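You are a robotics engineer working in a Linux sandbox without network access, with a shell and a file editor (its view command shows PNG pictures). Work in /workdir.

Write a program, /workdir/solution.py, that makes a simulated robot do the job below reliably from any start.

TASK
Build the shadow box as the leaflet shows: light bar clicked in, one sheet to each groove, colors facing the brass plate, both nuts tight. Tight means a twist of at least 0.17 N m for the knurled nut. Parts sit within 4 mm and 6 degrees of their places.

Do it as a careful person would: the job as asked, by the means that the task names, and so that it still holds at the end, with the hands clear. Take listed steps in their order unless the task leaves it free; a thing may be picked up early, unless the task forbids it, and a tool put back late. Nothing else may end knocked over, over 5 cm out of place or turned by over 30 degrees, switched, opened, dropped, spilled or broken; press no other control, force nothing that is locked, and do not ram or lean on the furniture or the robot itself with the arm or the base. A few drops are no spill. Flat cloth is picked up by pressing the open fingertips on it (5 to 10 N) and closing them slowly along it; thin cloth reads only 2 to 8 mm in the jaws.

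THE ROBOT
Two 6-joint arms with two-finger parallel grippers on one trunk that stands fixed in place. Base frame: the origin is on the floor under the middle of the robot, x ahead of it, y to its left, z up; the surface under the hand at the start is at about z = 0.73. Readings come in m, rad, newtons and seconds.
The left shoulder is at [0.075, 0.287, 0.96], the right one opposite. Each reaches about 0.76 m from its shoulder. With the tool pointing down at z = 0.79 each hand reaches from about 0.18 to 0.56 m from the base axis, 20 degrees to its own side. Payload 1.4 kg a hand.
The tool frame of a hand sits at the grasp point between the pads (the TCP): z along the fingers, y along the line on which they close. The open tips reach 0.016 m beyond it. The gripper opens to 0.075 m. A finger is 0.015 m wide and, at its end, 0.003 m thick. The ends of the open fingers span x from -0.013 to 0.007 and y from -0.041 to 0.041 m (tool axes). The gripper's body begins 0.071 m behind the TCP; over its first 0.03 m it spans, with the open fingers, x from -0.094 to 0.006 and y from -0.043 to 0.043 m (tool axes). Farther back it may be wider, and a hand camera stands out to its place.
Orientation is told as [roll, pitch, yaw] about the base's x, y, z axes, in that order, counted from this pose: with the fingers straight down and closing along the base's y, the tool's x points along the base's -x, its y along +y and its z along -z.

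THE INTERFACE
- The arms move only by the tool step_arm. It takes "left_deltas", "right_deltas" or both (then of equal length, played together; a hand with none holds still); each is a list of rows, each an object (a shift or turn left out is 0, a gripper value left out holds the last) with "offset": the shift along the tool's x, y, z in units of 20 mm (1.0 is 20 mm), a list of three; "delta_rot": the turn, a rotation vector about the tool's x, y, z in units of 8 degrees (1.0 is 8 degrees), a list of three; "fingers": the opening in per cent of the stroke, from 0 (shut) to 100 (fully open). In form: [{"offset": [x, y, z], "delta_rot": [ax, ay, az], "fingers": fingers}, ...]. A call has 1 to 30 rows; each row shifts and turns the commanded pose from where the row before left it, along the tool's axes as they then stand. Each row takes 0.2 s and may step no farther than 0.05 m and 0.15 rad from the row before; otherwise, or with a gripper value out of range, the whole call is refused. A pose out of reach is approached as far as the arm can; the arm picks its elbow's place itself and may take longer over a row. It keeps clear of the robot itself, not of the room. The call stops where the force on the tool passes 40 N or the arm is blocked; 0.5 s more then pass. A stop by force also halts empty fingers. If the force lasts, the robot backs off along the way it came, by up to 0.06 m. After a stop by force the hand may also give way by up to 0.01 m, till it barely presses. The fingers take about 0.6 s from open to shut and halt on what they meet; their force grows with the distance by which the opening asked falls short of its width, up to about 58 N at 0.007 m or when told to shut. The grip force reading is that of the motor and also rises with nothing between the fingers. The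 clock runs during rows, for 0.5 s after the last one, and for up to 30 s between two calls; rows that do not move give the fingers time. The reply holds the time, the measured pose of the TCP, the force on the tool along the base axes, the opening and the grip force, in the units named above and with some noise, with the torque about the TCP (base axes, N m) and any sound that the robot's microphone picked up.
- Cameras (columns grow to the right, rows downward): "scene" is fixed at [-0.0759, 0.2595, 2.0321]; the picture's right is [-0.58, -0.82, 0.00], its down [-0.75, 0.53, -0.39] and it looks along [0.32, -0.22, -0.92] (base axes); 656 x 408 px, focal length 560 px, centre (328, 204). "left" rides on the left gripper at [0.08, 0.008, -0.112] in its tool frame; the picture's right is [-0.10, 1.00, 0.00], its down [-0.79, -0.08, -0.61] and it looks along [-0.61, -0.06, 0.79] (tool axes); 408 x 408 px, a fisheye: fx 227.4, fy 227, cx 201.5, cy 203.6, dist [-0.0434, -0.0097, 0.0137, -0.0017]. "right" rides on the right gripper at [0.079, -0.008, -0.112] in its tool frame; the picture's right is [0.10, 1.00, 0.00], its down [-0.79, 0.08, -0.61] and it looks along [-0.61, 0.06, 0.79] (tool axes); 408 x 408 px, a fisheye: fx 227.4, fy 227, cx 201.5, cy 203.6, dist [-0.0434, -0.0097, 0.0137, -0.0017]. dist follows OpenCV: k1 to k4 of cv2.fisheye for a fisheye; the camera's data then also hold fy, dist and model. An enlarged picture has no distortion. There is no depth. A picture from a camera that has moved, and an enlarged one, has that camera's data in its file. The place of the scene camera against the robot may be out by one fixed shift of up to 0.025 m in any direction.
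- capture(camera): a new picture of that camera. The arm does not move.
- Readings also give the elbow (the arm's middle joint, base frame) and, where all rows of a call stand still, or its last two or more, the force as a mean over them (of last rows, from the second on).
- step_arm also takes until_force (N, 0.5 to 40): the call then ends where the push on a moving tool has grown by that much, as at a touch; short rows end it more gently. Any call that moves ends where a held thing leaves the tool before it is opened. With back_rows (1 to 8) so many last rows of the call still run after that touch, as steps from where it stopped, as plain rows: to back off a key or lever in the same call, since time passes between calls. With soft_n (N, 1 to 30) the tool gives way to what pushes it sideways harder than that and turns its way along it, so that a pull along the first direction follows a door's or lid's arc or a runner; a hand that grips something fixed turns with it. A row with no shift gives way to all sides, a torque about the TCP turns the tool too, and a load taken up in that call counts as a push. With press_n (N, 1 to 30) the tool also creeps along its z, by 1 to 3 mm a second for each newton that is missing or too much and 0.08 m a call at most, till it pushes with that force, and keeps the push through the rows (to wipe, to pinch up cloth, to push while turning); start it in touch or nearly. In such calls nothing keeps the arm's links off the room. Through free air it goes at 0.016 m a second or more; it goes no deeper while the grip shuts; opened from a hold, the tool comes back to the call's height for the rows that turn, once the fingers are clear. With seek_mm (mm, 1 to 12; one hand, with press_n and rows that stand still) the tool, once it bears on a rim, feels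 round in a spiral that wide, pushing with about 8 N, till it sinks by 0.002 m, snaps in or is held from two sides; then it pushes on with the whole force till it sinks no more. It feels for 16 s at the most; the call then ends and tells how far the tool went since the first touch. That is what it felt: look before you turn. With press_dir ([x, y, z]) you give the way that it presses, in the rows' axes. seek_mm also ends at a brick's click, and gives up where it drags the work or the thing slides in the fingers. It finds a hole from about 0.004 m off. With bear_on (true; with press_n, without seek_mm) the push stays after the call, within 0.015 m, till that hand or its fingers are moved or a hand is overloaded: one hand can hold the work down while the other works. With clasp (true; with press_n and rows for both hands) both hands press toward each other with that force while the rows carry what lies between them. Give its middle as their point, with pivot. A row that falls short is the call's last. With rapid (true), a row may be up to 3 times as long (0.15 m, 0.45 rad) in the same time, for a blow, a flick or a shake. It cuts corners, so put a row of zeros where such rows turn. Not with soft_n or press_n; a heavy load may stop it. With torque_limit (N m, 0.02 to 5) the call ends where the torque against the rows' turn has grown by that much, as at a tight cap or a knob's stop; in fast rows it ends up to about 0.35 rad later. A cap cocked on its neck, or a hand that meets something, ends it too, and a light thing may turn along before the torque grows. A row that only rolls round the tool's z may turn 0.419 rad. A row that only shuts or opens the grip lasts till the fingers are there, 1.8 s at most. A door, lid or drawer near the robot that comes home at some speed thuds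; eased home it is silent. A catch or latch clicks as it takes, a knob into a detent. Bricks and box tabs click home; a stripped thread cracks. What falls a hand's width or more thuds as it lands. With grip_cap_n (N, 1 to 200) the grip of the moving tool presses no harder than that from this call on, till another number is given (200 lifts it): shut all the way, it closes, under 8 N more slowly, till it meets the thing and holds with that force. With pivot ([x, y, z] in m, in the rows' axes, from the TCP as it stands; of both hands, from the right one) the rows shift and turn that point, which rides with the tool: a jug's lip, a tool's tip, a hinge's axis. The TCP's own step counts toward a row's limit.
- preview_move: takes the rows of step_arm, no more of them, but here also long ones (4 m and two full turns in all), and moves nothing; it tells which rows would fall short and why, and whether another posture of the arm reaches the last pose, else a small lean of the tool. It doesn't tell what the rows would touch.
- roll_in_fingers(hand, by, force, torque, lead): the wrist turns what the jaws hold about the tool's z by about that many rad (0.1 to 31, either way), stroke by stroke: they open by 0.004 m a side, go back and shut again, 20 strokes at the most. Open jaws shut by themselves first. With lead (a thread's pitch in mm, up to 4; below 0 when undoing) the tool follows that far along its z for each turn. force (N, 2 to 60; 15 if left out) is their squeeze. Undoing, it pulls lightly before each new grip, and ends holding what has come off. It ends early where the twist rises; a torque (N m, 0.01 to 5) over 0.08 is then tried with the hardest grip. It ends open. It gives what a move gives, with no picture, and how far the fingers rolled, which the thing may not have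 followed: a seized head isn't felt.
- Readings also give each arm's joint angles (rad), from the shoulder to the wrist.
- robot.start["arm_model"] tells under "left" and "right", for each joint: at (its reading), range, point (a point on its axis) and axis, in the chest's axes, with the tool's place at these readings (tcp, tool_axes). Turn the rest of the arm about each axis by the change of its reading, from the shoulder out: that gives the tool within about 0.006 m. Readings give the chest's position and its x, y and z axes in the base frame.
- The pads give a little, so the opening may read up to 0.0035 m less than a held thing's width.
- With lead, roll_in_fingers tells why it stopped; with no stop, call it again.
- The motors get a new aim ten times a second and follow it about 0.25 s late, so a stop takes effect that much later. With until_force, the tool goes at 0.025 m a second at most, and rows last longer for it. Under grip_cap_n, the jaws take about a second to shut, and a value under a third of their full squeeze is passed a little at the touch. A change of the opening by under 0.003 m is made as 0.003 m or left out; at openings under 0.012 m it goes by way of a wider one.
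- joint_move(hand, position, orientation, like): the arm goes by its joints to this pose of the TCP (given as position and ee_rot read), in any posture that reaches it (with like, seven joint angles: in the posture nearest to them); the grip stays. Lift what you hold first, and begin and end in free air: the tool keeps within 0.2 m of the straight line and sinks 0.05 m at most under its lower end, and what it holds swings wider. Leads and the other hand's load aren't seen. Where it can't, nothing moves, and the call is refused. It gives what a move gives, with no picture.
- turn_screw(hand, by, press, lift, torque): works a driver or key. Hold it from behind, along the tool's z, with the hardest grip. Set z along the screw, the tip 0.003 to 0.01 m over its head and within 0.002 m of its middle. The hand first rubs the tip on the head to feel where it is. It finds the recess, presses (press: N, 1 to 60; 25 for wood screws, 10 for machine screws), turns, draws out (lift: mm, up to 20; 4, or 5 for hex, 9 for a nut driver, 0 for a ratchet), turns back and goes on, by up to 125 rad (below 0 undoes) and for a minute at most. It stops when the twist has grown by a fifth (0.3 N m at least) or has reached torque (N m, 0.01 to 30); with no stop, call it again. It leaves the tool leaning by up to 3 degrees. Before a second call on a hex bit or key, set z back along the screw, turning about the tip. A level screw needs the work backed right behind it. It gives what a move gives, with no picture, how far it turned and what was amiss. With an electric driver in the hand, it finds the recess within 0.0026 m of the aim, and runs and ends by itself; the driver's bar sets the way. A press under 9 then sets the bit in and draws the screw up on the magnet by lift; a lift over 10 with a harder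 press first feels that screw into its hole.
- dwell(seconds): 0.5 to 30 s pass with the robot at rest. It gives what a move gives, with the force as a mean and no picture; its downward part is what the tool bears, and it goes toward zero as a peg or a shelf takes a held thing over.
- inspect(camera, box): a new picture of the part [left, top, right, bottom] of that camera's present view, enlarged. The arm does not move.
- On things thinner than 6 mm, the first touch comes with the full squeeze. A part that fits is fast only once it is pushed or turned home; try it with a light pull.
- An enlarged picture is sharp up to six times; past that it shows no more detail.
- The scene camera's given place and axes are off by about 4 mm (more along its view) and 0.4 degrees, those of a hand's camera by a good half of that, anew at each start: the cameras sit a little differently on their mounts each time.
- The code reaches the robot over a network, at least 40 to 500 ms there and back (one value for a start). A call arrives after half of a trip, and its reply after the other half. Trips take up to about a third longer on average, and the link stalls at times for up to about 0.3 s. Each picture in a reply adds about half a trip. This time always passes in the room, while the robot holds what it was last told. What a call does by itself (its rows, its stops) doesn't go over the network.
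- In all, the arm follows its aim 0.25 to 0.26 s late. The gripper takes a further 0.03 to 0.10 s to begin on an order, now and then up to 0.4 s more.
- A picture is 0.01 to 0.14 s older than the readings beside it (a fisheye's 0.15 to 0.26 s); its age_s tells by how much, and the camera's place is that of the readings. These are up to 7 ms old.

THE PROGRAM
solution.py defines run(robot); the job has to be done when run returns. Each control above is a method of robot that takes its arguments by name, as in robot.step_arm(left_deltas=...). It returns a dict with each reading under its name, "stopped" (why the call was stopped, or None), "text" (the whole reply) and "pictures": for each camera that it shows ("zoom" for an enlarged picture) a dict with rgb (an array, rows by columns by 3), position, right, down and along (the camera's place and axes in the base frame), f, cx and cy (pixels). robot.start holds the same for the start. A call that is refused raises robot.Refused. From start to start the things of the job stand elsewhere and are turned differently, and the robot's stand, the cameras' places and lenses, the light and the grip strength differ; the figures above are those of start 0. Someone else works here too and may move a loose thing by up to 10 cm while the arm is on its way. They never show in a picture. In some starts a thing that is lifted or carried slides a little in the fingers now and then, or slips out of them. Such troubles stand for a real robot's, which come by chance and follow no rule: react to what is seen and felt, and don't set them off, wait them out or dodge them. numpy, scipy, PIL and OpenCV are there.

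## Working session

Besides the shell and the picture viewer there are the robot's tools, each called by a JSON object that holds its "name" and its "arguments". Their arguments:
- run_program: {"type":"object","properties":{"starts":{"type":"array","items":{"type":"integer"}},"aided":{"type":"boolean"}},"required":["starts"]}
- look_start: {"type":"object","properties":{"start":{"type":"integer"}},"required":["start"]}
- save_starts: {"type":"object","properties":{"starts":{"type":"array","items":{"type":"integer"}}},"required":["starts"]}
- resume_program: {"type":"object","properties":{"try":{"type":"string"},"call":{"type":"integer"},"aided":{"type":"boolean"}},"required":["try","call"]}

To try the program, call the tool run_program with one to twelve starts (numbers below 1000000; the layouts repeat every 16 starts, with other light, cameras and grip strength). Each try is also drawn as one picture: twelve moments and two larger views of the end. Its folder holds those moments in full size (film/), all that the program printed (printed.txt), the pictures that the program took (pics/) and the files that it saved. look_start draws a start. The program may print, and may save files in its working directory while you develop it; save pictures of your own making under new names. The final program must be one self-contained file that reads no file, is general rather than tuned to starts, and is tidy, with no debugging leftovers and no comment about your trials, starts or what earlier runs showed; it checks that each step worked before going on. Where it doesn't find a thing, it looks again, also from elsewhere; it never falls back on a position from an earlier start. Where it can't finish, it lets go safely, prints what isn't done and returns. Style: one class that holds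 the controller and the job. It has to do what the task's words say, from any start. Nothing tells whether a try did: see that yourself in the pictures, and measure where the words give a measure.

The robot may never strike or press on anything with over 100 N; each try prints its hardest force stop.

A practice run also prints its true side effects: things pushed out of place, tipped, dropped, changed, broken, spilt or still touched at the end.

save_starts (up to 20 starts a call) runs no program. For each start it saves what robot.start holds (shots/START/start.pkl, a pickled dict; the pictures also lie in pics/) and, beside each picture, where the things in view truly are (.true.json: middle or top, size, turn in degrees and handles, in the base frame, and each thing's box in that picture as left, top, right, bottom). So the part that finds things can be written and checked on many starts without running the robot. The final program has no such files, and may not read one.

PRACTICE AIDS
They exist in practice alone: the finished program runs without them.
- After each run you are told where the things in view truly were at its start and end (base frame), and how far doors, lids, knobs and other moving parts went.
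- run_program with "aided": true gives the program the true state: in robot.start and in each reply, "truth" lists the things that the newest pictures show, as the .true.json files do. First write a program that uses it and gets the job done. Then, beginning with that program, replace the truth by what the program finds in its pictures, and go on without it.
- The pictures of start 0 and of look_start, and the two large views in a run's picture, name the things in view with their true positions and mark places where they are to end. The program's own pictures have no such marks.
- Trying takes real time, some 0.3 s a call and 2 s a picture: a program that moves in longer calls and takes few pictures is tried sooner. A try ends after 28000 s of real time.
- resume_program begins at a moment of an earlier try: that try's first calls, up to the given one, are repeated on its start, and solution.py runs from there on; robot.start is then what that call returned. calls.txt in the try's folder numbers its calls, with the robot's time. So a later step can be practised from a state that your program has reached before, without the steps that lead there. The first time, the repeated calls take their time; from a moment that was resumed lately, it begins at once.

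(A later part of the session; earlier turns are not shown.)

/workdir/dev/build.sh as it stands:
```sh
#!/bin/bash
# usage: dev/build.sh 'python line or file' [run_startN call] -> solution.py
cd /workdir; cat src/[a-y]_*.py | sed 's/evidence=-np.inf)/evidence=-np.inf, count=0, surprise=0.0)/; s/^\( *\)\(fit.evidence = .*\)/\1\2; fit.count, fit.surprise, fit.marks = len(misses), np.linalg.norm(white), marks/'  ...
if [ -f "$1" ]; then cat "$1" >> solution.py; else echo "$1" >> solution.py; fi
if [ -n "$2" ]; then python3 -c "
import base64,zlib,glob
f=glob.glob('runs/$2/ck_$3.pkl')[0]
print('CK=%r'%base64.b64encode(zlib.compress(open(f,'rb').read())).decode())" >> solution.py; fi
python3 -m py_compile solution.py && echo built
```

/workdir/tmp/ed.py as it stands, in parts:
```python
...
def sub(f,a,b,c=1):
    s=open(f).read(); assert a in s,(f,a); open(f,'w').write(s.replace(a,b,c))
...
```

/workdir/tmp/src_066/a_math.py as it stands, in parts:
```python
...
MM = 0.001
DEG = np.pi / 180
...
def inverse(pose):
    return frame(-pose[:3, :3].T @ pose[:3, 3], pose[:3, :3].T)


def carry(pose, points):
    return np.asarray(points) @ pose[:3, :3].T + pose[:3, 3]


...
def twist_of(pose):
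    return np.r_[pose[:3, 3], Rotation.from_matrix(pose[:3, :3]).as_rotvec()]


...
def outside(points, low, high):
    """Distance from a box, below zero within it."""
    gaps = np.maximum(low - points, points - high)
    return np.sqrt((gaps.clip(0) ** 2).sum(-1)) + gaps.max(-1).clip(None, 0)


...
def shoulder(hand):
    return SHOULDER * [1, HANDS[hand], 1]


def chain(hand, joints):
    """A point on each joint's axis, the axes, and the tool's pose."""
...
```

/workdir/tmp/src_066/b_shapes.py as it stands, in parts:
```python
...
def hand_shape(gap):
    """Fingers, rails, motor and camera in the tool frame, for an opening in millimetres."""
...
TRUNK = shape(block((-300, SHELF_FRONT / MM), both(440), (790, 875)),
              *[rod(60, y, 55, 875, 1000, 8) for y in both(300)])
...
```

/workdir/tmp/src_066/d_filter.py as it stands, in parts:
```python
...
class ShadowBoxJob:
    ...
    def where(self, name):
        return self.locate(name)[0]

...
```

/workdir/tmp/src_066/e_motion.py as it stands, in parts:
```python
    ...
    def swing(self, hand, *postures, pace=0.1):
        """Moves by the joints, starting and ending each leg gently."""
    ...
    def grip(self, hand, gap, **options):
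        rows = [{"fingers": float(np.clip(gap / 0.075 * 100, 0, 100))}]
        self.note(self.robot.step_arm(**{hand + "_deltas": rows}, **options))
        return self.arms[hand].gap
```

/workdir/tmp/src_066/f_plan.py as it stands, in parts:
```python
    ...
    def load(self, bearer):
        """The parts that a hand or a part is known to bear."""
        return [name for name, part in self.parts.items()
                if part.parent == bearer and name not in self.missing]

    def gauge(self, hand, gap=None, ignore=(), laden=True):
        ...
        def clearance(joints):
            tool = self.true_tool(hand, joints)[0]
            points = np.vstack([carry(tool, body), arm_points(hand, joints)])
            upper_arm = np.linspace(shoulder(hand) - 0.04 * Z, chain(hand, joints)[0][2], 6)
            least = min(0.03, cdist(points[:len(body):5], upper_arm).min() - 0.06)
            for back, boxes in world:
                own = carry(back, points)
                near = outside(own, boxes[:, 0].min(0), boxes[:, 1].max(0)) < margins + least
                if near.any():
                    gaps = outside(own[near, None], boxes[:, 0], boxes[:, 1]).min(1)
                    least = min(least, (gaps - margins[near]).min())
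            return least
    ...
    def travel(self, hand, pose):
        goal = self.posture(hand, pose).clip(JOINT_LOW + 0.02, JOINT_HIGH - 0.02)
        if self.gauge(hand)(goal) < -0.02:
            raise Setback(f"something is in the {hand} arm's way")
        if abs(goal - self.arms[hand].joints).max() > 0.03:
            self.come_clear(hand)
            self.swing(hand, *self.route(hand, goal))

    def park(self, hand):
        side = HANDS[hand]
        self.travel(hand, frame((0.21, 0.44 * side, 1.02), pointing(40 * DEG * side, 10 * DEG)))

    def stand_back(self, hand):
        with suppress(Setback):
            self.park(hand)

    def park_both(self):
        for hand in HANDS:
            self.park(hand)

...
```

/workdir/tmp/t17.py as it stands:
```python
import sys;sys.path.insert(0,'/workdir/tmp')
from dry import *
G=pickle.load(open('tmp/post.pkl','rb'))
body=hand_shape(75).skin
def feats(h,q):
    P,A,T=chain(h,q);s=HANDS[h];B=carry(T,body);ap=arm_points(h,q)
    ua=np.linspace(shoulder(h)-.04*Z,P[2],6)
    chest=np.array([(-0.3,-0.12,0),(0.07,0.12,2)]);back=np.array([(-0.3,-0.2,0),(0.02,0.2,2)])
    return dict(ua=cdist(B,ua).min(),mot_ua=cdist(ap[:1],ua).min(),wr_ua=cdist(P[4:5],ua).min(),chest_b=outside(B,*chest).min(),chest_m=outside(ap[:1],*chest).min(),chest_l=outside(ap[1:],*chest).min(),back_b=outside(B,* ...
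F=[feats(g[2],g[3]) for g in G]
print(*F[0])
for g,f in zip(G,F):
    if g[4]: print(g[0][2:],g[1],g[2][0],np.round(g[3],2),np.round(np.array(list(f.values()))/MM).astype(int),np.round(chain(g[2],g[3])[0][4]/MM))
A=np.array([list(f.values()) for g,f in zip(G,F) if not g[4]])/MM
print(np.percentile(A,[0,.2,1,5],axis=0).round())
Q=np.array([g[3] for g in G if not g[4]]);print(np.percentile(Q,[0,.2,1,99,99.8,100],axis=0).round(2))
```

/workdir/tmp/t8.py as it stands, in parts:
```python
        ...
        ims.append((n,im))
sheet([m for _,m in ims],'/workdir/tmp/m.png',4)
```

```bash
cd /workdir; cat >> tmp/t17.py <<'E'
print('ok ones')
seen=set()
for g,f in sorted(zip(G,F),key=lambda a:a[0][3][1]):
    key=tuple(np.round(g[3]/.12))
    if not g[4] and g[3][1]<-.45 and g[3][2]>2.25 and key not in seen:
        seen.add(key);print(g[0][2:],g[1],g[2][0],np.round(g[3],2),np.round(np.array(list(f.values()))/MM).astype(int),np.round(chain(g[2],g[3])[2][:3,3]/MM))
E
python3 tmp/t17.py | sed -n '/ok ones/,$p' | head -60
```

```text
ok ones
7_start69 308 r [ 0.05 -1.05  2.39  1.25  1.01 -0.61] [ 60 263 208  78 196 179  63 102 105  48] [ 162. -228.  994.]
7_start80 344 r [ 0.88 -1.04  2.39  0.9   1.56  0.05] [ 85 287 233  36 114 127  63  95 130  56] [ 171. -160. 1021.]
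6_start93 341 r [ 0.12 -1.04  2.38  1.19  1.04 -0.52] [ 61 268 213  78 190 177  67 104 111  46] [ 168. -221.  999.]
6_start93 311 r [ 1.18 -1.04  2.4   1.1   1.94  0.5 ] [ 71 272 217  33  88 119  41  76 103  49] [ 149. -186.  996.]
7_start94 437 l [ 0.6  -1.03  2.4   1.04  1.15 -0.4 ] [ 70 276 220  30 143 148  49 105 113  42] [ 153.  174. 1003.]
7_start78 426 l [ 0.68 -1.03  2.41  1.    1.2  -0.35] [ 71 277 222  25 134 142  47 103 113  41] [ 151.  166. 1004.]
7_start89 483 l [ 0.69 -1.03  2.41  1.05  1.24 -0.4 ] [ 69 275 219  23 134 142  46 103 105  43] [150. 177. 998.]
6_start87 321 r [ 1.24 -1.02  2.41  1.08  1.98  0.59] [ 80 272 217  26  81 114  30  71 102  53] [ 149. -178.  996.]
6_start86 418 l [ 0.65 -1.02  2.42  0.97  1.21 -0.34] [ 75 279 223  33 137 143  56 104 113  43] [ 161.  166. 1004.]
5_start73 663 l [ 0.67 -1.02  2.41  1.04  1.22 -0.42] [ 70 274 219  24 135 142  48 103 104  43] [152. 175. 996.]
5_start73 658 l [ 0.67 -1.02  2.41  1.04  1.22 -0.43] [ 71 275 219  24 135 142  48 103 105  44] [152. 175. 997.]
5_start71 332 r [ 1.23 -1.02  2.42  1.06  1.99  0.58] [ 80 272 217  25  80 112  30  72 101  52] [ 152. -177.  994.]
5_start73 648 l [ 0.66 -1.01  2.4   1.05  1.21 -0.43] [ 71 275 220  26 136 143  49 104 105  45] [153. 176. 997.]
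7_start79 492 l [ 0.64 -1.    2.37  1.08  1.29 -0.26] [ 68 279 223  41 138 145  51 104 113  50] [ 155.  184. 1003.]
7_start97 474 l [ 0.6  -1.    2.42  1.06  1.21 -0.37] [ 62 272 216  38 143 147  51 105  99  39] [154. 183. 989.]
7_start96 438 r [ 0.31 -0.99  2.36  1.12  1.03 -0.64] [ 85 277 222  53 174 168  68 108 118  59] [ 173. -197. 1010.]
5_start81 591 r [ 0.63 -0.98  2.41  0.95  1.2  -0.37] [ 79 279 224  38 139 142  62 105 110  47] [ 167. -165. 1000.]
7_start78 394 r [ 0.59 -0.97  2.4   0.97  1.17 -0.42] [ 81 280 225  41 145 146  65 106 111  50] [ 170. -169. 1002.]
7_start80 441 r [ 0.25 -0.97  2.37  1.12  0.99 -0.72] [ 91 276 220  61 183 172  76 107 113  62] [ 181. -201. 1006.]
7_start79 459 r [ 0.53 -0.97  2.41  1.09  1.15 -0.42] [ 61 271 215  42 151 151  53 109  97  41] [ 153. -185.  987.]
6_start86 384 r [ 0.54 -0.96  2.38  0.98  1.17 -0.41] [ 85 283 228  50 151 150  71 108 118  55] [ 178. -173. 1009.]
7_start99 460 r [ 0.23 -0.96  2.38  1.17  0.94 -0.78] [ 86 270 215  53 186 173  70 107 108  59] [ 170. -200. 1000.]
5_start73 617 r [ 0.51 -0.96  2.41  1.05  1.08 -0.43] [ 66 273 218  42 155 153  56 109 103  40] [ 157. -175.  992.]
6_start88 478 l [ 0.79 -0.95  2.4   0.92  1.29 -0.15] [ 80 284 229  26 120 127  53  99 115  54] [ 156.  148. 1006.]
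7_start89 436 r [ 0.54 -0.95  2.41  1.03  1.11 -0.4 ] [ 67 274 219  41 151 150  57 109 103  40] [ 157. -172.  992.]
5_start79 440 l [ 1.08 -0.95  2.41  0.9   1.67  0.14] [ 79 283 229  16  84 103  49  83 109  51] [ 155.  146. 1000.]
6_start82 446 l [ 0.88 -0.95  2.41  0.89  1.35 -0.12] [ 81 284 229  17 108 118  47  94 112  54] [ 149.  140. 1003.]
5_start72 688 l [ 0.76 -0.95  2.4   0.93  1.29 -0.15] [ 79 284 229  30 123 129  56 100 114  54] [ 158.  151. 1004.]
6_start83 412 r [ 0.18 -0.94  2.37  1.18  0.92 -0.82] [ 88 269 214  58 193 175  74 106 108  61] [ 173. -203.  999.]
6_start86 296 r [ 1.01 -0.94  2.4   0.83  1.66  0.12] [ 89 289 236  24  92 105  56  87 122  63] [ 173. -139. 1012.]
7_start98 405 r [ 0.15 -0.93  2.37  1.22  0.95 -0.79] [ 79 267 212  64 196 176  71 105 104  57] [ 168. -210.  994.]
7_start79 508 l [ 0.71 -0.92  2.29  1.02  1.28 -0.25] [ 91 295 240  36 130 135  59 102 137  71] [ 164.  162. 1027.]
6_start86 357 r [ 0.46 -0.91  2.38  0.96  1.11 -0.5 ] [ 92 284 229  60 163 157  83 108 115  62] [ 189. -174. 1006.]
7_start94 312 r [ 1.05 -0.9   2.4   0.83  1.67  0.11] [ 88 289 235  18  84  97  56  85 113  63] [ 169. -135. 1004.]
7_start79 268 l [ 0.91 -0.9   2.41  0.84  1.55  0.02] [ 86 287 233  31 103 111  69  93 110  61] [ 176.  144. 1000.]
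6_start88 402 r [ 0.27 -0.9   2.36  1.06  0.98 -0.73] [ 99 279 224  68 188 171  88 107 111  72] [ 192. -194. 1004.]
7_start80 485 l [ 0.79 -0.9   2.41  0.92  1.29 -0.25] [ 75 280 226  28 120 124  58 100  99  48] [159. 151. 989.]
7_start99 429 r [ 0.2  -0.89  2.37  1.13  0.92 -0.82] [ 95 273 218  65 196 175  83 106 108  68] [ 184. -199.  999.]
5_start73 587 r [ 0.45 -0.89  2.39  1.02  1.04 -0.48] [ 76 278 222  54 166 158  72 107 107  49] [ 172. -173.  995.]
5_start74 531 r [ 0.56 -0.89  2.39  0.85  1.35 -0.16] [ 88 289 235  70 152 147 100 107 118  64] [ 208. -172. 1006.]
6_start89 468 r [ 0.44 -0.89  2.4   1.01  1.04 -0.49] [ 78 277 222  55 167 158  73 107 105  50] [ 174. -173.  993.]
5_start79 323 l [ 0.86 -0.89  2.41  0.83  1.51 -0.01] [ 87 288 234  36 111 115  74  96 109  62] [181. 145. 999.]
7_start94 479 l [ 0.57 -0.88  2.28  0.99  1.18 -0.36] [ 98 297 242  52 149 146  77 108 139  75] [ 182.  164. 1029.]
6_start90 419 r [ 0.54 -0.88  2.39  0.85  1.34 -0.17] [ 88 289 235  74 155 149 102 107 118  64] [ 212. -174. 1005.]
6_start83 379 r [ 0.16 -0.88  2.36  1.14  0.91 -0.85] [ 99 274 219  69 201 177  87 105 109  72] [ 188. -202. 1001.]
7_start79 337 r [ 0.86 -0.88  2.38  0.99  1.64  0.1 ] [ 74 282 227  45 110 117  67  96  97  53] [ 175. -177.  989.]
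7_start94 249 l [ 0.79 -0.87  2.41  0.8   1.45 -0.08] [ 90 289 236  44 120 121  84 100 111  67] [ 191.  143. 1001.]
7_start89 277 l [ 0.81 -0.87  2.43  0.82  1.5  -0.1 ] [ 83 285 231  47 117 119  82  99  98  58] [191. 152. 990.]
5_start81 637 l [ 0.58 -0.86  2.29  1.03  1.25 -0.31] [ 90 293 238  58 149 146  78 106 126  71] [ 182.  174. 1016.]
6_start86 326 r [ 0.42 -0.85  2.37  0.92  1.09 -0.53] [100 287 232  73 173 160  97 108 114  73] [ 204. -173. 1005.]
5_start72 614 l [ 0.62 -0.85  2.38  0.87  1.16 -0.28] [ 89 289 235  48 146 141  80 105 118  65] [ 183.  146. 1005.]
7_start97 501 l [ 0.59 -0.85  2.29  1.03  1.26 -0.31] [ 90 294 239  57 148 144  78 106 125  72] [ 182.  173. 1016.]
5_start70 408 l [ 0.84 -0.85  2.42  0.75  1.52 -0.01] [ 95 291 238  43 113 114  76  98 111  71] [ 197.  135. 1000.]
7_start78 347 r [ 0.44 -0.85  2.37  0.93  1.08 -0.55] [100 286 231  68 170 158  94 108 111  74] [ 199. -169. 1003.]
6_start86 247 l [ 0.8  -0.84  2.4   0.75  1.49 -0.04] [ 97 292 239  47 120 119  81 101 115  73] [ 201.  138. 1004.]
5_start72 509 r [ 0.26 -0.84  2.36  1.01  0.98 -0.73] [104 282 227  80 195 172 100 107 110  80] [ 205. -191. 1002.]
5_start79 474 r [ 0.41 -0.84  2.39  1.01  1.06 -0.54] [ 83 278 223  65 175 161  83 109 100  57] [ 184. -179.  989.]
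7_start99 398 r [ 0.14 -0.83  2.35  1.11  0.9  -0.86] [104 277 222  80 210 178  98 105 109  80] [ 199. -202. 1001.]
5_start74 761 l [ 0.71 -0.83  2.38  0.81  1.25 -0.27] [ 96 293 239  46 133 130  84 103 118  73] [ 188.  135. 1008.]
```

```bash
cd /workdir; grep -l preview dev/*.py; cat > dev/e30.py <<'E'
PEEK = False
def body(j):
    h = 'right'; r = np.random.default_rng(1); out = []
    j.park('left'); j.grip(h, 0.075)
    j.swing(h, np.array([0.4, -0.5, 1.9, 1.2, 1.3, -0.3]))
    arm = j.arms[h]; aim = arm.aim
    for k in range(900):
        q = r.uniform([-0.1, -1.15, 2.1, 0.5, 0.8, -1.0], [1.3, -0.1, 2.75, 1.4, 2.1, 0.7])
        pose = chain(h, q)[2]
        step = twist_of(inverse(aim) @ pose)
        row = {"offset": list(step[:3] / 0.02), "delta_rot": list(step[3:] / (8 * DEG))}
        try: t = j.robot.r.preview_move(right_deltas=[row])['text']
        except Exception as e: t = 'REFUSED ' + str(e)
        out.append((q, t))
    pickle.dump(out, open('prev.pkl', 'wb'))
E
dev/build.sh dev/e30.py
```

```text
dev/e6.py
built
```

{"name": "run_program", "arguments": {"starts": [79], "aided": true}}

```text
start 79: the program ran to its end; ended at 68 s after 903 calls; force stops 0; side effects: none; picture: runs/068_start79/film.png
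truly, at the start (base frame, m): shadow box plinth middle [0.366, -0.026, 0.813], turned -83.0 degrees; grooved side middle [0.285, 0.195, 0.801], turned -90.0 degrees; grooved side middle [0.435, 0.195, 0.801], turned -90.0 degrees; rabbit paper-cut middle [0.362, 0.328, 0.791], turned -90.0 degrees; cat paper-cut middle [0.486, 0.328, 0.791], turned -90.0 degrees; squirrel paper-cut middle [0.238, 0.328, 0.791], turned -90.0 degrees; fir paper-cut middle [0.424, 0.328, 0.791], turned -90.0 degrees; moon paper-cut middle [0.299, 0.328, 0.791], turned -90.0 degrees; front pane middle [0.434, -0.296, 0.791], turned -89.0 degrees; back board middle [0.484, -0.295, 0.791], turned -89.0 degrees; shadow box lid middle [0.271, -0.298, 0.753], turned -89.0 degrees; light bar middle [0.378, -0.297, 0.744], turned -89.0 degrees; knurled nut middle [0.395, -0.194, 0.742], turned 5.0 degrees; knurled nut middle [0.38, -0.398, 0.742], turned 91.0 degrees; woodwork tray middle [0.354, -0.297, 0.742], turned -89.0 degrees; paper-cut tray middle [0.36, 0.29, 0.742], turned -90.0 degrees
truly, at the end (base frame, m): shadow box plinth middle [0.366, -0.026, 0.813], turned -83.0 degrees; grooved side middle [0.285, 0.195, 0.801], turned -90.0 degrees; grooved side middle [0.435, 0.195, 0.801], turned -90.0 degrees; rabbit paper-cut middle [0.362, 0.328, 0.791], turned -90.0 degrees; cat paper-cut middle [0.486, 0.328, 0.791], turned -90.0 degrees; squirrel paper-cut middle [0.238, 0.328, 0.791], turned -90.0 degrees; fir paper-cut middle [0.424, 0.328, 0.791], turned -90.0 degrees; moon paper-cut middle [0.299, 0.328, 0.791], turned -90.0 degrees; front pane middle [0.434, -0.296, 0.791], turned -89.0 degrees; back board middle [0.484, -0.295, 0.791], turned -89.0 degrees; shadow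 box lid middle [0.271, -0.298, 0.753], turned -89.0 degrees; light bar middle [0.378, -0.297, 0.744], turned -89.0 degrees; knurled nut middle [0.395, -0.194, 0.742], turned 5.0 degrees; knurled nut middle [0.38, -0.398, 0.742], turned 91.0 degrees; paper-cut tray middle [0.36, 0.29, 0.742], turned -90.0 degrees; woodwork tray middle [0.354, -0.297, 0.742], turned -89.0 degrees
```

```bash
cd /workdir; cat > tmp/t18.py <<'E'
import sys,re,collections;sys.path.insert(0,'/workdir/tmp')
from dry import *
D=pickle.load(open('runs/068_start79/prev.pkl','rb'))
C=collections.Counter(re.sub(r'[-\d.]+','N',t)[:200] for q,t in D)
for k,v in C.most_common(8): print(v,repr(k))
y=np.array(['body' in t for q,t in D]);ok=np.array(['short' not in t or 'no row' in t for q,t in D])
Q=np.array([q for q,t in D]);print(y.sum())
im=np.full((500,1000,3),255,np.uint8)
for q,b in zip(Q,y):
    P,A,T=chain('right',q);c=(0,0,255) if b else (0,160,0)
    cv2.circle(im,(int((q[1]+1.2)*420),int(490-(q[2]-2.05)*650)),2,c,-1)
    cv2.circle(im,(int(500+(q[1]+1.2)*420),int(490-(q[3]+q[2]-2.6)*300)),2,c,-1)
cv2.imwrite('tmp/m.png',im)
E
python3 tmp/t18.py
```

```text
582 'every row is in reach'
163 "right hand would fall short: row N (row N: the arm would meet the robot's body; short by N m and N rad; no clear posture reaches the last pose from here; it does with the tool turned by [N, N, N] rad "
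152 "right hand would fall short: row N (row N: the arm would meet the robot's body; short by N m and N rad; no clear posture reaches the last pose from here)"
2 "right hand would fall short: row N (row N: the arm would meet the robot's body; short by N m and N rad; another posture of the arm reaches the last pose)"
1 'right hand would fall short: row N (row N: joint N at its end (N is at the shoulder); short by N m and N rad; no clear posture reaches the last pose from here)'
317
```

View /workdir/tmp/m.png

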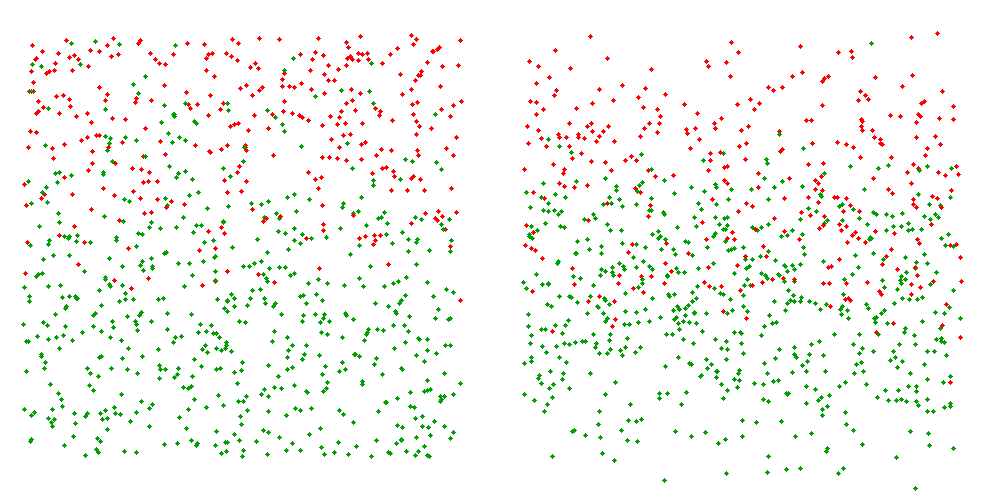

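```bash
cd /workdir; cat > tmp/t19.py <<'E'
import sys,re,collections;sys.path.insert(0,'/workdir/tmp')
from dry import *
D=pickle.load(open('runs/068_start79/prev.pkl','rb'))
y=np.array(['body' in t for q,t in D]);Q=np.array([q for q,t in D]);h='right'
body=hand_shape(75).skin
parts=dict(cam=body[body[:,0]>.06],fing=body[body[:,2]>-.06],rail=body[(body[:,2]<-.06)&(body[:,2]>-.096)],motor=body[(body[:,2]<-.096)&(body[:,0]<0)])
def feats(q):
    P,A,T=chain(h,q);f={}
    ua=np.linspace(P[1],P[2],12);chest=np.array([(-0.3,-0.12,0),(0.07,0.12,2)]);back=np.array([(-0.3,-0.2,0),(0.02,0.2,2)])
    for n,b in parts.items():
        B=carry(T,b)
        f[n+'_ua']=cdist(B,ua).min();f[n+'_sh']=cdist(B,[P[1]]).min();f[n+'_base']=cdist(B,np.linspace(P[0]-.09*Z,P[0]-.03*Z,4)).min()
        f[n+'_chest']=outside(B,*chest).min();f[n+'_back']=outside(B,*back).min();f[n+'_shelf']=outside(B,*TRUNK.boxes[0]).min()
        for o in (-.04,.04): f[n+'_sh%+.2f'%o]=cdist(B,[P[1]+o*A[1]]).min()
    f['j3']=-q[2]/10
    B=carry(T,body);f['mine']=cdist(B[::5],np.linspace(shoulder(h)-.04*Z,P[2],6)).min()
    return f
F=[feats(q) for q in Q];N=list(F[0]);A=np.array([[f[n] for n in N] for f in F])
left=y.copy()
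for _ in range(6):
    best=None
    for k,n in enumerate(N):
        ok=np.sort(A[~y,k]);th=ok[1]
        c=(left&(A[:,k]<th)).sum()
        if best is None or c>best[0]: best=c,n,th,k
    print(best[:3],'left',left.sum());left&=~(A[:,best[3]]<best[2])
k=N.index('mine');print('mine',np.percentile(A[y,k],[50,75,90,100]),np.percentile(A[~y,k],[0,5,25]))
for q,a in list(zip(Q[left],A[left]))[:14]: print(np.round(q,2),np.round(chain(h,q)[2][:3,3]/MM),round(a[k]/MM))
E
python3 tmp/t19.py
```

```text
(np.int64(216), 'mine', np.float64(0.05419600757578245)) left 317
(np.int64(32), 'fing_shelf', np.float64(-0.009465741031272956)) left 101
(np.int64(19), 'fing_ua', np.float64(0.047271107374607976)) left 69
(np.int64(14), 'cam_ua', np.float64(0.027853173895975823)) left 50
(np.int64(5), 'cam_sh+0.04', np.float64(0.020964910547514443)) left 36
(np.int64(1), 'cam_sh', np.float64(0.02941316914390671)) left 31
mine [0.04 0.06 0.07 0.12] [0.01 0.07 0.09]
[ 0.08 -0.92  2.47  0.85  1.83  0.03] [ 244. -327.  983.] 75
[ 0.18 -0.89  2.42  0.97  1.42 -0.08] [ 219. -250.  979.] 68
[ 0.85 -0.69  2.37  1.14  1.2  -0.13] [ 107. -163.  963.] 64
[ 0.09 -0.7   2.45  0.89  1.58 -0.15] [ 239. -291.  947.] 71
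[ 0.57 -0.84  2.48  0.83  0.95 -0.11] [ 153. -131.  986.] 75
[ 0.1  -0.53  2.63  0.67  1.99  0.65] [ 243. -325.  881.] 80
[ 0.75 -0.92  2.55  0.62  1.68  0.11] [ 228. -161.  981.] 78
[ 1.1  -1.07  2.58  0.55  1.46  0.06] [ 142.  -95. 1013.] 81
[ 0.94 -0.44  2.39  1.08  2.03  0.43] [ 190. -218.  929.] 67
[ 0.43 -0.86  2.54  0.77  1.28  0.23] [ 204. -172.  960.] 66
[ 0.73 -0.93  2.62  0.52  1.09  0.07] [ 162. -101.  981.] 70
[ 0.58 -0.67  2.45  0.83  0.88 -0.03] [ 146. -117.  977.] 74
[ 0.98 -0.43  2.45  0.84  1.17 -0.01] [ 106. -116.  917.] 69
[ 0.89 -0.13  2.42  0.53  1.44 -0.14] [ 200. -103.  863.] 110
```

```bash
cd /workdir; dev/build.sh '' ; (timeout 280 python3 tmp/dry.py -v 15 0 > tmp/d1.txt; ) ; sed -i 's/upper_arm).min() - 0.06)/upper_arm).min() - 0.075)/' src/f_plan.py; dev/build.sh ''; timeout 280 python3 tmp/dry.py -v 15 0 > tmp/d2.txt; cat tmp/d1.txt; echo; cat tmp/d2.txt
```

```text
built
built
15: rows 2886 62s | part 7/38/29/0.7 | ligh -45/38/36/1.0 | !tight release light bar -1.3 | righ -75/38/36/1.0 | left 75/38/36/1.0 | shee 0/53/23/1.0 | back -50/23/36/1.0 | moon 65/23/36/1.0 | fir 50/23/36/1.0 | squi 65/23/36/1.0 | cat 65/23/36/1.0 | rabb 65/23/36/1.0 | fron -65/23/36/1.0 | lid -60/23/36/0.5
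0: rows 3015 62s | part 100/53/23/0.5 | ligh -45/38/36/1.0 | !tight release light bar -1.1 | righ -75/38/36/1.0 | left 75/38/36/1.0 | paper tray at [ 56. 158.] | shee -0/53/23/1.0 | shee 0/53/23/1.0 | back -50/23/36/1.0 | moon 65/23/36/1.0 | fir 65/23/36/0.8 | squi 65/23/36/1.0 | cat 65/23/36/1.0 | rabb 65/23/36/1.0 | fron -115/23/36/1.0 | lid -60/23/36/0.5 | paper tray at [-30. 158.]

15: rows 2785 67s | part 7/38/29/0.7 | ligh -45/38/36/1.0 | !tight release light bar -1.3 | righ -75/38/36/1.0 | left 75/38/36/1.0 | shee 0/53/23/1.0 | back -50/23/36/1.0 | moon 65/23/36/1.0 | fir 65/23/36/0.8 | squi 65/23/36/1.0 | cat 65/23/36/1.0 | rabb none | fron none | lid -60/23/36/0.5
0: rows 3015 63s | part 100/53/23/0.5 | ligh -45/38/36/1.0 | !tight release light bar -1.1 | righ -75/38/36/1.0 | left 75/38/36/1.0 | paper tray at [ 56. 158.] | shee -0/53/23/1.0 | shee 0/53/23/1.0 | back -50/23/36/1.0 | moon 65/23/36/1.0 | fir 65/23/36/0.8 | squi 65/23/36/1.0 | cat 65/23/36/1.0 | rabb 65/23/36/1.0 | fron -115/23/36/1.0 | lid -60/23/36/0.5 | paper tray at [-30. 158.]
```

```bash
cd /workdir; cat > tmp/e1.py <<'E'
exec(open('/workdir/tmp/ed.py').read())
sub('src/f_plan.py','upper_arm).min() - 0.075)','upper_arm).min() - 0.063)')
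sub('src/f_plan.py','''            with suppress(Setback):
                if cost < 8:
                    self.travel(hand, options.pop(number)[1][0])
                    return True
        return False
''','''            if cost > 8:
                break
            pose = options.pop(number)[1][0]
            with suppress(Setback):
                self.travel(hand, pose)
            if np.linalg.norm(twist_of(inverse(self.where(hand)) @ pose)) < 0.12:
                return True
        return False
''')
E
python3 tmp/e1.py; grep -n -A4 'def twist_of' src/a_math.py; dev/build.sh ''; timeout 280 python3 tmp/dry.py -v 15 9; cat src/c_vision.py
```

```text
60:def twist_of(pose):
61-    return np.r_[pose[:3, 3], Rotation.from_matrix(pose[:3, :3]).as_rotvec()]
62-
63-
64-def adjoint(pose):
built
15: rows 2886 64s | part 7/38/29/0.7 | ligh -45/38/36/1.0 | !tight release light bar -1.3 | righ -75/38/36/1.0 | left 75/38/36/1.0 | shee 0/53/23/1.0 | back -50/23/36/1.0 | moon 65/23/36/1.0 | fir 50/23/36/1.0 | squi 65/23/36/1.0 | cat 65/23/36/1.0 | rabb 65/23/36/1.0 | fron -65/23/36/1.0 | lid -60/23/36/0.5
9: rows 3267 80s | part -96/53/29/0.7 | ligh -3/53/23/0.7 | !tight light bar 0.3 | !tight light bar -12.0 | ligh 45/38/36/1.0 | righ -75/38/36/1.0 | left 75/38/36/1.0 | paper tray at [ 56. 158.] | shee 0/53/23/1.0 | back -50/23/36/1.0 | moon 65/23/36/1.0 | fir 50/23/36/1.0 | squi 65/23/36/1.0 | cat 65/23/36/1.0 | rabb 65/23/36/1.0 | fron -65/23/36/1.0 | lid -60/23/36/0.5 | paper tray at [-30. 158.]


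# ---------------------------------------------------------------- pictures

def project(picture, points):
    """Pixels of points given in the camera's frame."""
    if "dist" in picture:
        radius = np.hypot(points[..., 0], points[..., 1]) + 1e-12
        angle = np.arctan2(radius, points[..., 2])
        scale = angle * np.polyval([*picture["dist"][::-1], 1], angle ** 2) / radius
    else:
        scale = 1 / np.maximum(points[..., 2], 1e-6)
    focal = picture["f"], picture.get("fy", picture["f"])
    return points[..., :2] * scale[..., None] * focal + (picture["cx"], picture["cy"])


def in_picture(picture, pixels, border=3):
    size = np.array(picture["rgb"].shape[1::-1])
    inside = ((pixels > border) & (pixels < size - border)).all(-1)
    if "dist" in picture:
        inside &= np.linalg.norm(pixels - size / 2, axis=-1) < 0.53 * size[0]
    return inside


def pick(image, pixels):
    grid = (pixels - 0.5).astype(np.float32)
    return cv2.remap(image, grid[..., 0], grid[..., 1], cv2.INTER_LINEAR,
                     borderMode=cv2.BORDER_REPLICATE)


def tint(colours):
    """Colours as points that lie the closer together the more alike they look."""
    red, green, blue = np.moveaxis(np.asarray(colours, np.float32), -1, 0)
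    total = red + green + blue + 30
    return np.stack([(red - green) / total, (green - blue) / total, 0.08 * np.log(total)], axis=-1)


def likeness(colours, wanted):
    tolerance = 0.035 + 0.2 * np.linalg.norm(tint(wanted)[:2])
    return np.exp(-0.5 * ((tint(colours) - tint(wanted)) ** 2).sum(-1) / tolerance ** 2)


def edge_fields(view):
    """For eight courses, how clearly an edge of that course passes near each pixel."""
    slopes = np.stack([cv2.Sobel(view, -1, 0, 1), cv2.Sobel(view, -1, 1, 0)], axis=-1) / 4
    brightness = view.mean(2) + 30
    fields = []
    for angle in np.arange(8) * np.pi / 8:
        across = slopes @ np.float32([-np.sin(angle), np.cos(angle)])
        along = slopes @ np.float32([np.cos(angle), np.sin(angle)])
        contrast = (np.linalg.norm(across, axis=2) - 2 * np.linalg.norm(along, axis=2)) / brightness
        contrast = cv2.GaussianBlur(contrast, (0, 0), 1).clip(0)
        field = cv2.dilate(contrast / (contrast + 0.08), np.ones((3, 3)))
        fields.append(cv2.GaussianBlur(field, (0, 0), 1))
    return [field - 0.5 * cv2.blur(field, (25, 25)) for field in fields]


def template(form, rest):
    """A resting shape from above: marks on its edges, their courses, spots on it and round it."""
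    upward = (form.edges[:, 6:12].reshape(-1, 2, 3) @ rest[2, :3]).max(1)
    edges = form.edges[upward > upward.max() - 0.01]
    starts, ends = carry(rest, edges[:, :3]), carry(rest, edges[:, 3:6])
    run = np.r_[0, np.cumsum(np.linalg.norm(ends - starts, axis=1))]
    places = np.interp((np.arange(120) + 0.5) / 120 * run[-1], run, range(len(run)))
    which = places.astype(int)
    courses = (ends - starts)[which]
    marks = starts[which] + (places - which)[:, None] * courses
    top, half = Z * np.median(marks[:, 2]), np.ptp(marks, axis=0) / 2
    spots = top + half * [(x, y, 0) for x in np.linspace(-0.7, 0.7, 6) for y in both(0.4)]
    rim = COMPASS * (half + 7 * MM)
    halo = [top + rim[k] + np.outer(np.linspace(-0.4, 0.4, 5), rim[k - 1]) for k in range(4)]
    return marks, np.arctan2(courses[:, 1], courses[:, 0]), spots, halo


def screened(form, points, eye):
    """Which points a shape hides from the eye; a piece that houses the eye hides nothing."""
    hidden = np.zeros(len(points), bool)
    for planes in form.planes:
        start = points[~hidden] @ planes[:, :3].T + planes[:, 3] + 0.25 * MM
        end = planes[:, :3] @ eye + planes[:, 3] + 0.25 * MM
        share = start / np.where(abs(start - end) < 1e-12, -1e-12, start - end)
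        enters = np.where(end < start, share, 0).max(1, initial=0)
        leaves = np.where(end >= start, share, 1).min(1, initial=1)
        hidden[~hidden] = (enters < leaves) & (end.max() > 0)
    return hidden


def edge_profiles(picture, marks, reach):
    """Strength (0 to 1) and slope of colour steps across each mark, at half-pixel steps."""
    steps = np.arange(-2 * reach - 1, 2 * reach + 2) / 2
    across = marks.pixels[:, None] + steps[:, None] * marks.normals[:, None]
    along = marks.normals[:, None, ::-1] * (-1.5, 1.5)
    strips = [pick(picture["smooth"], across + k * along) for k in (-1, 0, 1)]
    strip = sum(strips) / 3
    change = strip[:, 2:] - strip[:, :-2]
    slope = np.linalg.norm(change, axis=2)
    askew = np.linalg.norm(strips[2] - strips[0], axis=2)[:, 1:-1] / 3
    contrast = (slope - askew - picture["grain"]) / (strip[:, 1:-1].mean(2) + 30)
    strength = np.clip(contrast / 0.07, 0, None)
    strength = strength / (1 + strength)
    strength[change.sum(2) * marks.tones[:, None] > 0] *= 0.3
    peak = np.zeros_like(slope, bool)
    peak[:, 1:-1] = (slope[:, 1:-1] >= slope[:, 2:]) & (slope[:, 1:-1] > slope[:, :-2])
    return strength * peak * in_picture(picture, across[:, 1:-1], 1), slope


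def sheet_borders(picture, marks, reach, colour):
    """Weights for edge_profiles: high where a sheet's colour, or else its white, lies within."""
    steps = np.arange(-2 * reach, 2 * reach + 1) / 2
    inward = np.sign((marks.normals * (marks.pixels.mean(0) - marks.pixels)).sum(1))
    inner, outer = (pick(picture["smooth"], marks.pixels[:, None] + marks.normals[:, None]
                         * (steps + shift * inward[:, None])[..., None]) for shift in (2.5, -2.5))
    painted = (likeness(inner, colour) > 0.3) & (likeness(outer, colour) < 0.3)
    if colour == PAPER or painted.any(1).mean() < 0.5:
        painted = (likeness(inner, PAPER) > 0.3) & (inner.sum(2) > outer.sum(2))
    return 0.3 + 0.7 * painted


def nearest_edges(strength, slope, spread):
    """Distance to the likeliest edge across each mark, and that edge's strength."""
    steps = (np.arange(strength.shape[1]) - strength.shape[1] // 2) / 2
    best = (strength * np.exp(-0.5 * (steps / spread) ** 2)).argmax(1).clip(1, len(steps) - 2)
    rows = np.arange(len(best))
    before, middle, after = (slope[rows, best + k] for k in (-1, 0, 1))
    shift = (before - after) / np.minimum(2 * (before - 2 * middle + after), -1e-6)
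    return steps[best] + shift.clip(-0.5, 0.5) / 2, strength[rows, best]


def shown_share(marks, which, hits=0.0, count=0.5):
    """The share of some marks that lie on edges, with so many hits in so many taken for granted."""
    due = np.maximum(marks.due, marks.hits)
    return (marks.hits[which].sum() + hits) / (due[which].sum() + count)


def all_round(marks):
    """How well the marks lie on edges, with each of the four sides counted alike."""
    outward = np.sign((marks.normals * (marks.pixels - marks.pixels.mean(0))).sum(1))
    angles = np.arctan2(*marks.normals.T * outward)
    sides = np.round((angles - np.angle(np.exp(2j * angles).sum()) / 2) / (np.pi / 2)) % 4
    return np.mean([shown_share(marks, sides == k) for k in range(4)])


def likeliest_shift(strength, modes, rng):
    """Anneals a swarm over the uncertain directions; modes holds pixels per sigma."""
    sizes = np.sqrt((modes ** 2).mean(0))
    swarm = rng.normal(size=(1500, len(sizes))) * 1.3
    swarm[0] = 0
    middle, rows = strength.shape[1] // 2, np.arange(len(strength)) * strength.shape[1]
    blur = max(sizes[0] / 2.5, 1.2)
    while True:
        width = int(4 * blur) + 1
        field = strength.copy()
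        for k in range(1, width):
            fade = np.exp(-0.5 * (k / 2 / blur) ** 2)
            np.maximum(field[:, k:], strength[:, :-k] * fade, out=field[:, k:])
            np.maximum(field[:, :-k], strength[:, k:] * fade, out=field[:, :-k])
        cells = (swarm @ modes.T * 2 + middle + 0.5).astype(int).clip(0, 2 * middle)
        scores = field.ravel()[cells + rows].mean(1) - 0.002 * (swarm ** 2).sum(1)
        elite = swarm[np.argsort(-scores)[:100]]
        if blur < 0.8:
            return elite[0]
        swarm = np.repeat(elite, 12, axis=0)
        swarm += rng.normal(size=swarm.shape) * np.minimum(0.5 * blur / sizes, 0.6)
        swarm[:100] = elite
        blur /= 1.3
```

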